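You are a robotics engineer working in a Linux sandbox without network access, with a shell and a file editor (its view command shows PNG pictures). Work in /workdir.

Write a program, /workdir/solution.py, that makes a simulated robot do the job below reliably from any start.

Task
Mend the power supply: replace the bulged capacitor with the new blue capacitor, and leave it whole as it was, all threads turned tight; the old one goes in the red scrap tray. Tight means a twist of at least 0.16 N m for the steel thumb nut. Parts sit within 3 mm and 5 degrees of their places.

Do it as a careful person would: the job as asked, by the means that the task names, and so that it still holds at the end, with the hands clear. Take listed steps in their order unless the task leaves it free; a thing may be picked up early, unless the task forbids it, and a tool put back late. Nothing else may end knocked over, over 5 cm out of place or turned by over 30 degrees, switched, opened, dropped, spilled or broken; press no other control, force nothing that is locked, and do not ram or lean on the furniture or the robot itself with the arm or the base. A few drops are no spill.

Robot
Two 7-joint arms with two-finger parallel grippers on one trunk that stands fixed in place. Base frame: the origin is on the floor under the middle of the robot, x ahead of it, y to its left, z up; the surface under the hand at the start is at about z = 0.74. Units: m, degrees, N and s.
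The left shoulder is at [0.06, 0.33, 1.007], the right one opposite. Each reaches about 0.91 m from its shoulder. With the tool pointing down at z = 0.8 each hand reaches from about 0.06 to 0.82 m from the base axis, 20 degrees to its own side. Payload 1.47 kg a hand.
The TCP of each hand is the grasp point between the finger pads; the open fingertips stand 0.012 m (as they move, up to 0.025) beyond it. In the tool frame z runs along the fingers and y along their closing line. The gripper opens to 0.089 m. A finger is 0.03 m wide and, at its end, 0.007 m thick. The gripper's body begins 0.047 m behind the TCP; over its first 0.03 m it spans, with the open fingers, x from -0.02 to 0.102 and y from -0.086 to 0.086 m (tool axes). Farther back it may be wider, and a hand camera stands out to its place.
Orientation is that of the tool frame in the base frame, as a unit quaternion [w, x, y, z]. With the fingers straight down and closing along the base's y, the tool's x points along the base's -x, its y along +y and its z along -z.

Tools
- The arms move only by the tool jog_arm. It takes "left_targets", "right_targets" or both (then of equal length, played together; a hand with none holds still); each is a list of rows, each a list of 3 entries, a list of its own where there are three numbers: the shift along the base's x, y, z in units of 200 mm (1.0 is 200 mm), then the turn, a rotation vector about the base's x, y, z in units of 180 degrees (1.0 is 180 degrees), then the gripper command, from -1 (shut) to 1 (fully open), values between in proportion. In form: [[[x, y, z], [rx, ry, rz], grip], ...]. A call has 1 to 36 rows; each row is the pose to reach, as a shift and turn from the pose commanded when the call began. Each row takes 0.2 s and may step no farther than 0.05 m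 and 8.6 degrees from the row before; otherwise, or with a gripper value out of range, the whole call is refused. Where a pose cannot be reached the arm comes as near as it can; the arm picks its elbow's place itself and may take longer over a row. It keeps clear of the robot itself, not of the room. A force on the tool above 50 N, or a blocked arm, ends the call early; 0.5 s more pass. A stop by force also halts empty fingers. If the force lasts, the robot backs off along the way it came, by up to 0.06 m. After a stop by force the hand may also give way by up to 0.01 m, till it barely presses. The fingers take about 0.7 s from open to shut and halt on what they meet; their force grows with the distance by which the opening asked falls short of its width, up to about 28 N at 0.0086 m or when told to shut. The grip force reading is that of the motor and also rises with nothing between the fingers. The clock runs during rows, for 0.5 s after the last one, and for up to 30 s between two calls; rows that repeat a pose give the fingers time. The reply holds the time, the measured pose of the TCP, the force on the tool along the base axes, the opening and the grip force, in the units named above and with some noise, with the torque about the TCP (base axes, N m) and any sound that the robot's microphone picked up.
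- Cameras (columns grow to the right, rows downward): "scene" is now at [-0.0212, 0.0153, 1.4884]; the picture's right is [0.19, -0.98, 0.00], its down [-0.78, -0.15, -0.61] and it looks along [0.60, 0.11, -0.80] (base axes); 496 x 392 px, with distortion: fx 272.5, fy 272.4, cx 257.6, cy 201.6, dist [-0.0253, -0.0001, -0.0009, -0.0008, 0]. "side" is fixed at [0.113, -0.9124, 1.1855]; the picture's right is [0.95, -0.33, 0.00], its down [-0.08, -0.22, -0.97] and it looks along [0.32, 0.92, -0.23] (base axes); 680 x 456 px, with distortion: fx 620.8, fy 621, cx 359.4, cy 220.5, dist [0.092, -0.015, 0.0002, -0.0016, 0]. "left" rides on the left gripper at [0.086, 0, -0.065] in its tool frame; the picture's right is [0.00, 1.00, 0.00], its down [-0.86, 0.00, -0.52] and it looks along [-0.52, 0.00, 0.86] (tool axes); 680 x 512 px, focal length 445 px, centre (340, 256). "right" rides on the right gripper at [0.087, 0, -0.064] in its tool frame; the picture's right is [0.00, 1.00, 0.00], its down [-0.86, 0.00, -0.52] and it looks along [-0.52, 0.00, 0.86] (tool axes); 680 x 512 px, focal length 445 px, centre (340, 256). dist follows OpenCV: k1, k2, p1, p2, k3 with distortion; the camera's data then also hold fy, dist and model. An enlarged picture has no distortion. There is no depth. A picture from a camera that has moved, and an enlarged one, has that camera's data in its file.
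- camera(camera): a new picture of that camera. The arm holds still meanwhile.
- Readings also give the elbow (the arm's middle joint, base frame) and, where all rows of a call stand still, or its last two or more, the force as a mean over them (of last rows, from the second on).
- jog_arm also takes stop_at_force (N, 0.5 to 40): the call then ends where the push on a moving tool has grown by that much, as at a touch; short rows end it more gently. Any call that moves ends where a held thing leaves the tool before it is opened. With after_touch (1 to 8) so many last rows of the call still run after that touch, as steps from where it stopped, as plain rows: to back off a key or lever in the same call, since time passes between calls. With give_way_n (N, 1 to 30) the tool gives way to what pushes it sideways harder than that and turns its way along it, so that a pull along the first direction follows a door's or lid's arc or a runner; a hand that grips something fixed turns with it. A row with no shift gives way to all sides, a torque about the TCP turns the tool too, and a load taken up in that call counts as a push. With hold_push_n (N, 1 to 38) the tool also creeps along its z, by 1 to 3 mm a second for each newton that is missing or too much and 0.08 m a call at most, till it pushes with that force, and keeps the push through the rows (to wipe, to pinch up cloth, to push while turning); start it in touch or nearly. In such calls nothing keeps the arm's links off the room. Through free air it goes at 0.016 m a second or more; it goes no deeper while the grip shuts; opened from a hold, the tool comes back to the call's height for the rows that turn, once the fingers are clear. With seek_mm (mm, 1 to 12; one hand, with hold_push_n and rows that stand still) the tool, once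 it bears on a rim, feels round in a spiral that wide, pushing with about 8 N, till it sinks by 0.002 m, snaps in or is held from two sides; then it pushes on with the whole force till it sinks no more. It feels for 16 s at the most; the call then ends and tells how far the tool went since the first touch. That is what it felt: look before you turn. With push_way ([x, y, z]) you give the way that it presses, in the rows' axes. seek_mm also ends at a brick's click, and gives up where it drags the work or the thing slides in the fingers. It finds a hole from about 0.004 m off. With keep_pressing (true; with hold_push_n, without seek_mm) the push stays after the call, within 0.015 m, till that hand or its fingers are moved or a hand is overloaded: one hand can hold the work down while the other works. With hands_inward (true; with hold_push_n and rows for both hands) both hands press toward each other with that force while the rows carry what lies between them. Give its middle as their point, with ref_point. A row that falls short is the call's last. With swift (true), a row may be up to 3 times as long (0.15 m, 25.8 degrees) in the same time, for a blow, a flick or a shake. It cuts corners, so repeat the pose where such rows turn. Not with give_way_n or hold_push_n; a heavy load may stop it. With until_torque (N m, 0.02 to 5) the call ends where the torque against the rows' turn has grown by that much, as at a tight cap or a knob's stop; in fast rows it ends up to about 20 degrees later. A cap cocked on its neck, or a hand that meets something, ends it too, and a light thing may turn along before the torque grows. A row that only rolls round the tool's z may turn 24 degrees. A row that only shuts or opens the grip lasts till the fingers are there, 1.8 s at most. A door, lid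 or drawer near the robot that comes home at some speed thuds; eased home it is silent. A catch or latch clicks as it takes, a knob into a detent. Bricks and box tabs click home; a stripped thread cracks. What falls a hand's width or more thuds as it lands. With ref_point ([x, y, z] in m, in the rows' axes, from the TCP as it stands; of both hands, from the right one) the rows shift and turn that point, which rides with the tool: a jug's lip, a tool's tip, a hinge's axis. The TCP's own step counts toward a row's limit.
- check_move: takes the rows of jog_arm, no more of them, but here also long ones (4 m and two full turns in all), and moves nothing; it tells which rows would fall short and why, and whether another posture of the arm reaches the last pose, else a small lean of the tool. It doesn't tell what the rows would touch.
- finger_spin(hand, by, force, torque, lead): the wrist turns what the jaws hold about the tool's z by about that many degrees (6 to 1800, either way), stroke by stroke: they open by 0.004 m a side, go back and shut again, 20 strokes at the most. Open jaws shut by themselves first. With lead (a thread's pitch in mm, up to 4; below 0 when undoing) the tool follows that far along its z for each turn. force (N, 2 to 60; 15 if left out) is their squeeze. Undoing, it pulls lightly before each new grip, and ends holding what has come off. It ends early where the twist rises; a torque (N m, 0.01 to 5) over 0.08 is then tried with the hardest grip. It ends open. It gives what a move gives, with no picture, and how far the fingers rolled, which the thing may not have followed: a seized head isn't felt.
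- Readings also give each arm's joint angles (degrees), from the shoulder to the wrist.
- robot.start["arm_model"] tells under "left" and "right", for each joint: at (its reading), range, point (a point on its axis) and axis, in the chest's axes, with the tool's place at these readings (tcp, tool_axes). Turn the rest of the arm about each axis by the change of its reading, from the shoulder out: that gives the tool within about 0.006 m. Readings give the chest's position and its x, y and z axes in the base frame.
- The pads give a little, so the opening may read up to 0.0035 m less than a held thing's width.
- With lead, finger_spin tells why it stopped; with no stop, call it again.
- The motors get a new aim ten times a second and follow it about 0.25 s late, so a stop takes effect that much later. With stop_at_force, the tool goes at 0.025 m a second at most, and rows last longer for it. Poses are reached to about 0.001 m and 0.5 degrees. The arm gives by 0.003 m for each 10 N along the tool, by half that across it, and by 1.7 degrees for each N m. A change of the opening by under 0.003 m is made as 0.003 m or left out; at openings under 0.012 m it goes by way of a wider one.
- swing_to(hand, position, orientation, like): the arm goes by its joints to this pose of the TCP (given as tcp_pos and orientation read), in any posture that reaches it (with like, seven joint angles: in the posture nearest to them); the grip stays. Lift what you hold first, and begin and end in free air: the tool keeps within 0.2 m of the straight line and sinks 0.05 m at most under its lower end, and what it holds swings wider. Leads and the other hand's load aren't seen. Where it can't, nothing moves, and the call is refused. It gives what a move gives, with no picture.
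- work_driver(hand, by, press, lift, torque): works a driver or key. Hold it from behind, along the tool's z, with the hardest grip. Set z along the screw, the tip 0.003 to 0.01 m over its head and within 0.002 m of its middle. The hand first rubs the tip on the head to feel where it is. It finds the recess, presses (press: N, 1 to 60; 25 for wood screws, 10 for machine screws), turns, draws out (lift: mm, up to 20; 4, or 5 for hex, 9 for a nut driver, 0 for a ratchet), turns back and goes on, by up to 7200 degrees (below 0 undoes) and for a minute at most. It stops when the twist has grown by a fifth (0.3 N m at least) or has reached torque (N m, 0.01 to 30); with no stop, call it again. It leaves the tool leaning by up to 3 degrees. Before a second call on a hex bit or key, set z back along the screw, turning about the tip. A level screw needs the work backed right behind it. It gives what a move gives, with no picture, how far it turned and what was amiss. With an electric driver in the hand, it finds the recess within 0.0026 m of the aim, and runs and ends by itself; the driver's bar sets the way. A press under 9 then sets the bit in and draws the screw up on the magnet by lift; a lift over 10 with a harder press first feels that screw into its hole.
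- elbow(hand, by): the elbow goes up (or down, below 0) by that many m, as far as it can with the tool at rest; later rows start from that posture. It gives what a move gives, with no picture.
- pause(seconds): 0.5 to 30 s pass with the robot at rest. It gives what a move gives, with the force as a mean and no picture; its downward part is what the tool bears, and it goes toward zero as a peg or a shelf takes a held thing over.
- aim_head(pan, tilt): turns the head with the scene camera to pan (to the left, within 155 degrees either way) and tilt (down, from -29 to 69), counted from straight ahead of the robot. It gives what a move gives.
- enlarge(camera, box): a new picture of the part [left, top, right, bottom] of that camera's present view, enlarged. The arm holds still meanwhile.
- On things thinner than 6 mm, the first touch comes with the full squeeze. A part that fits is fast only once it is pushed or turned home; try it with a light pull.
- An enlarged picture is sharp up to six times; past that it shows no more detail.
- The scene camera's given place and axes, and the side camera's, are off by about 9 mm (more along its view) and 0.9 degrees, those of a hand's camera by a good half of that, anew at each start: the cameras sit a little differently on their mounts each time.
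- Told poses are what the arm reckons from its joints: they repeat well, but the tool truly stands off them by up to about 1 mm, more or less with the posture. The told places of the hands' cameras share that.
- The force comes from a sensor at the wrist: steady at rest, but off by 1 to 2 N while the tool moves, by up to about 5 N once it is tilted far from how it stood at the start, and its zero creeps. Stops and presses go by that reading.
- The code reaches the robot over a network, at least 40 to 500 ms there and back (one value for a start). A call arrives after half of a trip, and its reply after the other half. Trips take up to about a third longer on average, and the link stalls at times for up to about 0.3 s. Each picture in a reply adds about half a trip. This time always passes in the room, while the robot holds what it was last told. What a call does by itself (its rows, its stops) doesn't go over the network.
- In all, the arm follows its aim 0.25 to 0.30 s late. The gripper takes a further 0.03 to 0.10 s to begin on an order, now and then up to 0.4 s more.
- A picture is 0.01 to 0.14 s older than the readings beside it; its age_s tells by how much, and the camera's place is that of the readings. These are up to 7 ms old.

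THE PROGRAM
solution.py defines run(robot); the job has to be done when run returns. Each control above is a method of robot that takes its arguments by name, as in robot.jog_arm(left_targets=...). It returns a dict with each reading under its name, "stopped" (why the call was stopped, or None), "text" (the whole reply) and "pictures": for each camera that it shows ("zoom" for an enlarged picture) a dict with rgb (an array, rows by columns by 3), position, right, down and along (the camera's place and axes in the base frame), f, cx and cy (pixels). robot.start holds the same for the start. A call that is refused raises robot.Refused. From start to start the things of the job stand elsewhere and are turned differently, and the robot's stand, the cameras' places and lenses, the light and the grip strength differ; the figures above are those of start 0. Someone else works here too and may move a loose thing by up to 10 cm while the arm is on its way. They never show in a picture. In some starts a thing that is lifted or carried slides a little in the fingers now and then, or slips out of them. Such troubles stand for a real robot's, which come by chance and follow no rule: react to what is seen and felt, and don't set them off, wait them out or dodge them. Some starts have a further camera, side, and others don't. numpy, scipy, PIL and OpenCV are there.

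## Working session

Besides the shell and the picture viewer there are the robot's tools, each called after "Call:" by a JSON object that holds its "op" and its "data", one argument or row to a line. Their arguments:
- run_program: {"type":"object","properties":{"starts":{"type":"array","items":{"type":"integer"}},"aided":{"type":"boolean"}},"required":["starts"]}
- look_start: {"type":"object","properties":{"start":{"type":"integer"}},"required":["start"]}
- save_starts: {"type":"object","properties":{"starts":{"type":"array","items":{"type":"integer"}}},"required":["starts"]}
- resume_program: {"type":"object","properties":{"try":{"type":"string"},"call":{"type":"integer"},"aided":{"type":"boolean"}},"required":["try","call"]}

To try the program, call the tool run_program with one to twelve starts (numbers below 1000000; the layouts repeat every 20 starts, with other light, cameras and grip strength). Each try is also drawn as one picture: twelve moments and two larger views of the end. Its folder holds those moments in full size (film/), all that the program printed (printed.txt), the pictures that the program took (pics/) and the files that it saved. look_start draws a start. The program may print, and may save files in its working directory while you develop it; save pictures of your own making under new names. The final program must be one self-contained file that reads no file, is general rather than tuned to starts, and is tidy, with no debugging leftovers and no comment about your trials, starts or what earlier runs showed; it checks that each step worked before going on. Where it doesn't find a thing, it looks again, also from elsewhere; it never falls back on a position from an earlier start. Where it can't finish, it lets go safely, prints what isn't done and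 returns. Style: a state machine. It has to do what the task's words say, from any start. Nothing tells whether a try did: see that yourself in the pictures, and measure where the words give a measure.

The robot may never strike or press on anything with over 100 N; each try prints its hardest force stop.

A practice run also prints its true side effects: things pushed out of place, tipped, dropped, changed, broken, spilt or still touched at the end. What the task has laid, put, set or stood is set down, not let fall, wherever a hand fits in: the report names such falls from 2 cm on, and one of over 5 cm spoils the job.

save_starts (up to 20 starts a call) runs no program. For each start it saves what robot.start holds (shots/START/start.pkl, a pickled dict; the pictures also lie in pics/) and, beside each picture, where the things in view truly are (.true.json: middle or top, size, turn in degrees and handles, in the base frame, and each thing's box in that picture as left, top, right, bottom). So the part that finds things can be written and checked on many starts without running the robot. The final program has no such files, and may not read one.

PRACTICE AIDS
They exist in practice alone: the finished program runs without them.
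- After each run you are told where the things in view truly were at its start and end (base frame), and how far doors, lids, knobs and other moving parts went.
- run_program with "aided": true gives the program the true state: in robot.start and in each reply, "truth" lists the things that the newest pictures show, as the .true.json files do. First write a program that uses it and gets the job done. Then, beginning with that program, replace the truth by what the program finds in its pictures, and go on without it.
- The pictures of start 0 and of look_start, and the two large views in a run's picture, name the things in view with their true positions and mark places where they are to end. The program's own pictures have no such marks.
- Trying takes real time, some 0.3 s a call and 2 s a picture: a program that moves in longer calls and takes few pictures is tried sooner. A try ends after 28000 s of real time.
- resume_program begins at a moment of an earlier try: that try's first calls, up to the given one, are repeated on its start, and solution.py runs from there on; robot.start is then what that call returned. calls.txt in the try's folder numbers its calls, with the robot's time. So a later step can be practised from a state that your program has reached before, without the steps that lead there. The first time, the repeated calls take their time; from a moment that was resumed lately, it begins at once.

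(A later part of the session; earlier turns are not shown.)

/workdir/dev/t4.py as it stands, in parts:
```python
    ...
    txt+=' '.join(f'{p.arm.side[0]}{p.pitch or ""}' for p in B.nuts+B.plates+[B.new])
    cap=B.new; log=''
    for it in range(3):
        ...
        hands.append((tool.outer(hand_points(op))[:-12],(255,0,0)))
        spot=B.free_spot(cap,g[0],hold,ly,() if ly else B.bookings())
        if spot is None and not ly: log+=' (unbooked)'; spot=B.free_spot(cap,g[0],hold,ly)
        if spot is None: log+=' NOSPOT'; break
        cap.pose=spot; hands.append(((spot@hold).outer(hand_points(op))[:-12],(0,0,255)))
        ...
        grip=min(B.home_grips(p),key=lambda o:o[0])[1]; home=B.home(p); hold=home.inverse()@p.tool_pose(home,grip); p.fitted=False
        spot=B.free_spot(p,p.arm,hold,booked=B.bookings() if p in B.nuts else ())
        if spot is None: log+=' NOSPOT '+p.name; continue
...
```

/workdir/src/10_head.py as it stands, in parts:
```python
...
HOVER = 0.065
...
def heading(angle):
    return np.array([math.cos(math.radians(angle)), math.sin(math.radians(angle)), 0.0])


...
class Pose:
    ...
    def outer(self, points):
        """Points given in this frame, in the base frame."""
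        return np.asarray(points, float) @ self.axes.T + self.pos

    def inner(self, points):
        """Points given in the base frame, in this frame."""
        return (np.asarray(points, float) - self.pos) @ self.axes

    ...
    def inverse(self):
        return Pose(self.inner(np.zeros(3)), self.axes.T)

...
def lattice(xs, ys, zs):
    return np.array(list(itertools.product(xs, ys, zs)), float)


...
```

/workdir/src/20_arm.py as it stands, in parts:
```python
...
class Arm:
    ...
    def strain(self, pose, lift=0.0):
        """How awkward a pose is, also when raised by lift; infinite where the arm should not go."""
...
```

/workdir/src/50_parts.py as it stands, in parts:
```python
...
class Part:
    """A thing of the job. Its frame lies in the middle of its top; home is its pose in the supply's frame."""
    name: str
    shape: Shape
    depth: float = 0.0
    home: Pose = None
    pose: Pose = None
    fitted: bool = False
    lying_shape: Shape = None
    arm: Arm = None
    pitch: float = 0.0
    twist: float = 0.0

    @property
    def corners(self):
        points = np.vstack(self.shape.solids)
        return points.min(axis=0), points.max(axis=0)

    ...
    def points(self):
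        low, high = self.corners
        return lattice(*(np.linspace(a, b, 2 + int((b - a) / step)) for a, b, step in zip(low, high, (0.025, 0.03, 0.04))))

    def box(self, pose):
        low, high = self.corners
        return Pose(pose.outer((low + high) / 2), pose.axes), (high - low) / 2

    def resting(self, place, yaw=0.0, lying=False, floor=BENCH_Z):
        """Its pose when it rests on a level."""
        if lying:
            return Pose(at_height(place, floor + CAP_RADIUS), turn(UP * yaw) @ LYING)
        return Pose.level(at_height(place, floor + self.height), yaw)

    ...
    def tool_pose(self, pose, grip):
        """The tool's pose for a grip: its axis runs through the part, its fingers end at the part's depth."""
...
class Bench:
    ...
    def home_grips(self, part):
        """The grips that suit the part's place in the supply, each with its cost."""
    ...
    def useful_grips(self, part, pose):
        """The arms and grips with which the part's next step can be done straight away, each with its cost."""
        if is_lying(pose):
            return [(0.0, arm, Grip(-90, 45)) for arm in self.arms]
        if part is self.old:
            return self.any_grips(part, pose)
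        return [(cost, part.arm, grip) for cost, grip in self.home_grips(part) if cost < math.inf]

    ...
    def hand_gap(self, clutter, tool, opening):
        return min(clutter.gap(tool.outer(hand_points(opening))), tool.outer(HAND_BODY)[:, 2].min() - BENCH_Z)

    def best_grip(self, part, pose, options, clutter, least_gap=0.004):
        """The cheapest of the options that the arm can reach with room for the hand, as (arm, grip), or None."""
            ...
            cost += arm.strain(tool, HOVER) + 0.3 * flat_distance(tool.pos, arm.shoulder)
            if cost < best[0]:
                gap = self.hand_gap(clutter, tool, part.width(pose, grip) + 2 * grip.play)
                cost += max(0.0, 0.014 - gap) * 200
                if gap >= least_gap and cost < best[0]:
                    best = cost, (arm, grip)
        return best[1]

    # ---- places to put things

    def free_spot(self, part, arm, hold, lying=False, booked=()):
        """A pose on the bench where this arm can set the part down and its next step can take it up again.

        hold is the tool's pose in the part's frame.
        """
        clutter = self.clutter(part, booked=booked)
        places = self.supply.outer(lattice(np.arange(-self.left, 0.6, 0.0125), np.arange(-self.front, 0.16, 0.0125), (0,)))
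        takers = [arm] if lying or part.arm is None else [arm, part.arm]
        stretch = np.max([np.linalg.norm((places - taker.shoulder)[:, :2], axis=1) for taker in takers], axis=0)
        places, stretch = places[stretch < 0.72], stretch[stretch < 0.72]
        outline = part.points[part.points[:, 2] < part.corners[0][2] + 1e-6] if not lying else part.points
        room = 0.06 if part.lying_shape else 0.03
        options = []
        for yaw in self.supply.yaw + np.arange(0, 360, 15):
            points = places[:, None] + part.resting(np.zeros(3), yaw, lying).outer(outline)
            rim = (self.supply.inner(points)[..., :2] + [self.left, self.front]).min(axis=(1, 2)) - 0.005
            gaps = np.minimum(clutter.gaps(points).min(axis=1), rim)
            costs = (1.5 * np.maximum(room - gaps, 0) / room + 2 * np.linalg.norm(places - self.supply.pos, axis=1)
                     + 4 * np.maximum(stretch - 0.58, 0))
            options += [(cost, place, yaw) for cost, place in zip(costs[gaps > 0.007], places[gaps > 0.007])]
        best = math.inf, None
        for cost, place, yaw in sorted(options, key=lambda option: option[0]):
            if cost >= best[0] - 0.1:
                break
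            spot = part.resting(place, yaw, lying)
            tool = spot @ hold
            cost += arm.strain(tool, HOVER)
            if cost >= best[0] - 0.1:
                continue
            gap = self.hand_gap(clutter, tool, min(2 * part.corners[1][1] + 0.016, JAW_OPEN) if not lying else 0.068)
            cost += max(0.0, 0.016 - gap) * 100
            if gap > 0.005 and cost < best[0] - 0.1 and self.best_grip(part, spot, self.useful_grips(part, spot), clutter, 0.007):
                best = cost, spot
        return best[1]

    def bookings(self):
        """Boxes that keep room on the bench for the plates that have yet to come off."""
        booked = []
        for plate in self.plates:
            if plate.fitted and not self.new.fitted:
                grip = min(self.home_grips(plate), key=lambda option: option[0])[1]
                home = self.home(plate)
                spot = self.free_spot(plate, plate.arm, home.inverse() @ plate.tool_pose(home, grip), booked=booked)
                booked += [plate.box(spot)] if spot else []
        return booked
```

View /workdir/dev/v.png

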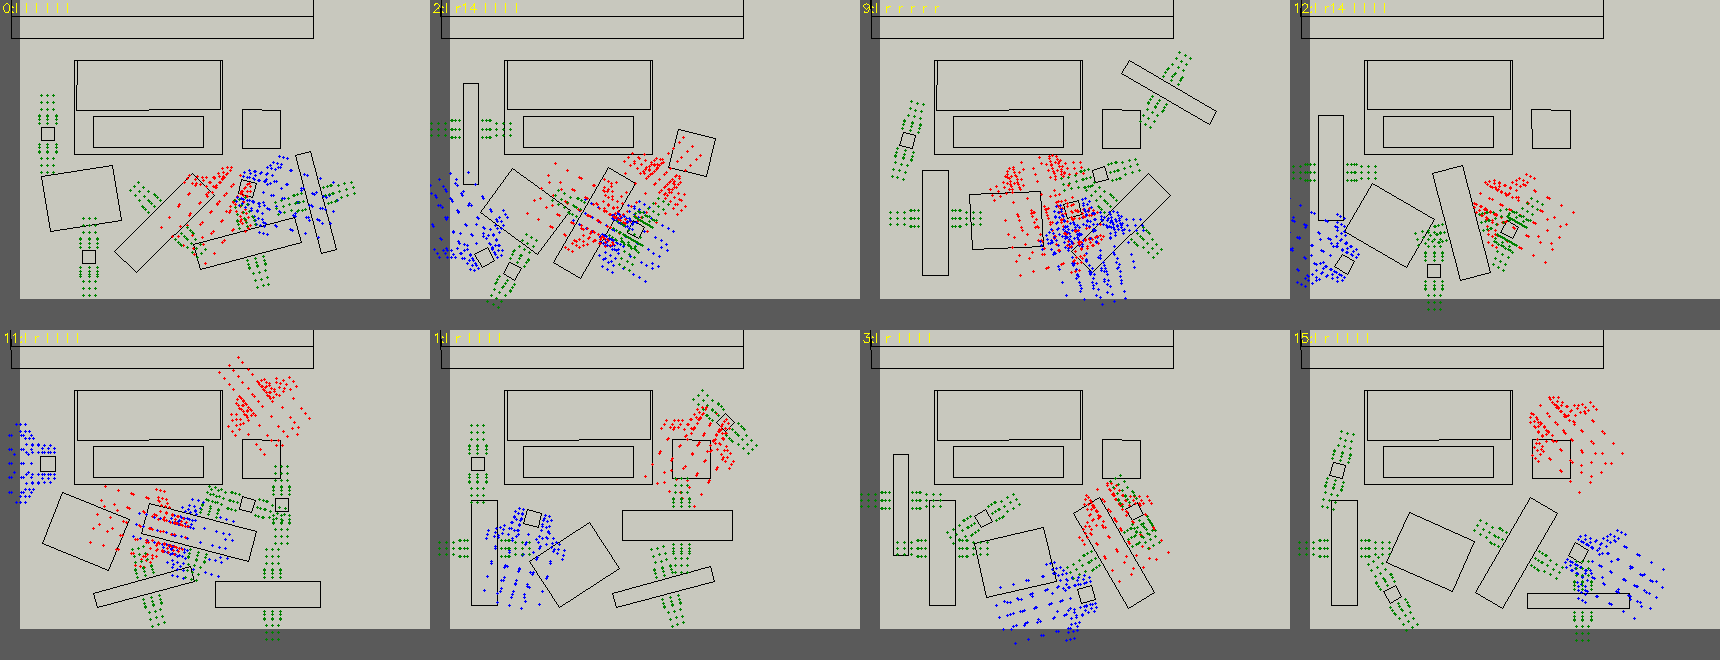

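```bash
cd /workdir && python3 - <<'EOF'
s=open('/workdir/src/50_parts.py').read()
i=s.index("    # ---- places to put things")
s=s[:i]+'''    # ---- places to put things

    def margins(self, points, clutter):
        """For each set of points, the room between it and other things or the bench's edge."""
        rim = (self.supply.inner(points)[..., :2] + [self.left, self.front]).min(axis=(-2, -1)) - 0.005
        return np.minimum(clutter.gaps(points).min(axis=-1), rim)

    def spot_cost(self, part, arm, hold, spot, clutter, limit=math.inf):
        """How awkward it is to set the part down there and take it up again; hold is the tool in the part's frame."""
        tool = spot @ hold
        cost = arm.strain(tool, HOVER)
        if cost >= limit:
            return math.inf
        gap = self.hand_gap(clutter, tool, (arm.load_width or 2 * part.corners[1][1]) + 0.014)
        cost += max(0.0, 0.016 - gap) * 100
        fits = gap > 0.005 and cost < limit and self.best_grip(part, spot, self.useful_grips(part, spot), clutter, 0.007)
        return cost if fits else math.inf

    def free_spot(self, part, arm, hold, clutter, lying=False, pull=None):
        """The best pose on the bench for the part, or None: near the supply with room around, or packed toward pull."""
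        places = self.supply.outer(lattice(np.arange(-self.left, 0.6, 0.0125), np.arange(-self.front, 0.16, 0.0125), (0,)))
        takers = [arm] if lying or part is self.old else [arm, part.arm]
        stretch = np.max([np.linalg.norm((places - taker.shoulder)[:, :2], axis=1) for taker in takers], axis=0)
        places, stretch = places[stretch < 0.72], stretch[stretch < 0.72]
        room = 0.06 if part.lying_shape else 0.03
        options = []
        for yaw in self.supply.yaw + np.arange(0, 180, 15):
            points = places[:, None] + part.resting(np.zeros(3), yaw, lying).outer(part.points)
            gaps = self.margins(points, clutter)
            if pull is None:
                costs = (1.5 * np.maximum(room - gaps, 0) / room + 2 * np.linalg.norm(places - self.supply.pos, axis=1)
                         + 4 * np.maximum(stretch - 0.58, 0))
            else:
                costs = -40 * (points @ pull).min(axis=1)
            options += [(cost, place, yaw) for cost, place in zip(costs[gaps > 0.009], places[gaps > 0.009])]
        least, best = math.inf, None
        for cost, place, yaw in sorted(options, key=lambda option: option[0]):
            if cost >= least - 0.1:
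                break
            for flip in (0, 180):
                spot = part.resting(place, yaw + flip, lying)
                if lying and self.margins(spot.outer(part.points), clutter) < 0.009:
                    continue
                total = cost + self.spot_cost(part, arm, hold, spot, clutter, least - 0.1 - cost)
                if total < least:
                    least, best = total, spot
        return best

    def home_grip(self, part):
        return min(self.home_grips(part), key=lambda option: option[0])[1]

    def book_spots(self):
        """Plan where the plates will lie while they are off."""
        for pull in [None, *(heading(self.supply.yaw + angle) for angle in (0, 180, 90, -90, 45, -45, 135, -135))]:
            booked = []
            for plate in self.plates:
                home = self.home(plate)
                hold = home.inverse() @ plate.tool_pose(home, self.home_grip(plate))
                plate.spot = self.free_spot(plate, plate.arm, hold, self.clutter(self.new, booked=booked), pull=pull)
                booked += [plate.box(plate.spot)] if plate.spot else []
            if len(booked) == len(self.plates):
                return

    def parking_spot(self, part, arm, hold, lying):
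        """Where to set the part down: its booked spot if that is still free, else one that spares the other bookings."""
        clutter = self.clutter(part)
        if (part.spot and self.margins(part.spot.outer(part.points), clutter) > 0.004
                and self.spot_cost(part, arm, hold, part.spot, clutter) < math.inf):
            return part.spot
        waiting = [plate for plate in self.plates if plate.spot and plate is not part and not lying]
        plates = [plate.box(plate.spot) for plate in waiting]
        fingers = [(plate.spot, np.array([0.025, plate.corners[1][1] + 0.035, 0.06])) for plate in waiting]
        for booked in (plates + fingers, plates, []):
            spot = self.free_spot(part, arm, hold, self.clutter(part, booked=booked), lying)
            if spot:
                return spot
        return None
'''
s=s.replace("    pose: Pose = None\n    fitted","    pose: Pose = None\n    spot: Pose = None\n    fitted")
s=s.replace("zip(low, high, (0.025, 0.03, 0.04))","zip(low, high, (0.025, 0.03, 0.07))")
open('/workdir/src/50_parts.py','w').write(s)
s=open('/workdir/dev/t4.py').read()
s=s.replace("    cap=B.new; log=''","    cap=B.new; log=''; B.book_spots(); log+=f' book {time.time()-t0:.1f}s'")
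s=s.replace("""        spot=B.free_spot(cap,g[0],hold,ly,() if ly else B.bookings())
        if spot is None and not ly: log+=' (unbooked)'; spot=B.free_spot(cap,g[0],hold,ly)
""","        spot=B.parking_spot(cap,g[0],hold,ly)\n")
s=s.replace("spot=B.free_spot(p,p.arm,hold,booked=B.bookings() if p in B.nuts else ())","spot=B.parking_spot(p,p.arm,hold,False); log+='' if p.spot in(None,spot) else ' rebooked'; p.spot=None")
open('/workdir/dev/t4.py','w').write(s)
EOF
cd dev && time python3 t4.py
```

```text
0:l l l l l l  book 2.5s [left -90 45 0.0 0.007 gap 25] capgrip -90 3.4
1:l r l l l l  book 2.1s [right -90 45 0.0 0.007 gap 6] capgrip -90 3.8
2:l r14 l l l l  book 2.3s [right 90 20 -0.007 0.0035 gap 11] [right -90 45 0.0 0.007 gap 44] capgrip 78 3.5
3:l r l l l l  book 1.9s [right -90 45 0.0 0.007 gap 11] capgrip 90 4.7
4:l r r r r r  book 3.1s [right -90 0 0 0.007 gap 14] [right -90 45 0.0 0.007 gap 37] capgrip 90 4.4
5:l r l l l l  book 1.9s [right -90 45 0.0 0.007 gap 21] capgrip -90 2.7
6:l l l l l l  book 2.1s [right -90 45 0.0 0.007 gap 44] capgrip -90 3.0
7:l r l l l l  book 2.0s [right -90 45 0.0 0.007 gap 44] capgrip 90 3.2
8:l r l l l l  book 1.9s [right -90 45 0.0 0.007 gap 14] capgrip 90 2.7
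9:l r r r r r  book 3.2s [left 180 -20 0 0.007 gap 2] [left -90 45 0.0 0.007 gap 27] capgrip -90 4.3
10:l r l l l l  book 2.2s [right 0 0 0 0.007 gap 15] [left -90 45 0.0 0.007 gap 18] capgrip -90 3.6
11:l r l l l l  book 2.2s [right 90 20 0 0.007 gap 16] [left -90 45 0.0 0.007 gap 16] capgrip -90 3.7
12:l r14 l l l l  book 4.5s [right -90 45 0.0 0.007 gap 44] capgrip -102 5.2
13:l r l l l l  book 2.2s [left -90 0 0.007 0.007 gap 14] [left -90 45 0.0 0.007 gap 36] capgrip -90 3.6
14:l l l l l l  book 2.5s [right 0 0 0 0.007 gap 14] [right -90 45 0.0 0.007 gap 44] capgrip -90 3.4
15:l r l l l l  book 1.7s [right -90 45 0.0 0.007 gap 8] capgrip 90 2.5
16:l r l l l l  book 2.0s [right 180 -20 0 0.007 gap 19] [right -90 45 0.0 0.007 gap 8] capgrip -114 4.6
17:l l l l l l  book 2.6s [right -90 45 0.0 0.007 gap 34] capgrip -90 4.1
18:l r l l l l  book 1.9s [right -90 0 0 0.007 gap 39] [right -90 45 0.0 0.007 gap 34] capgrip -90 4.9
19:l r l l l l  book 2.2s [right -90 45 0.0 0.007 gap 19] capgrip -90 3.1
real	1m15.516s
user	1m13.619s
sys	0m1.485s
```

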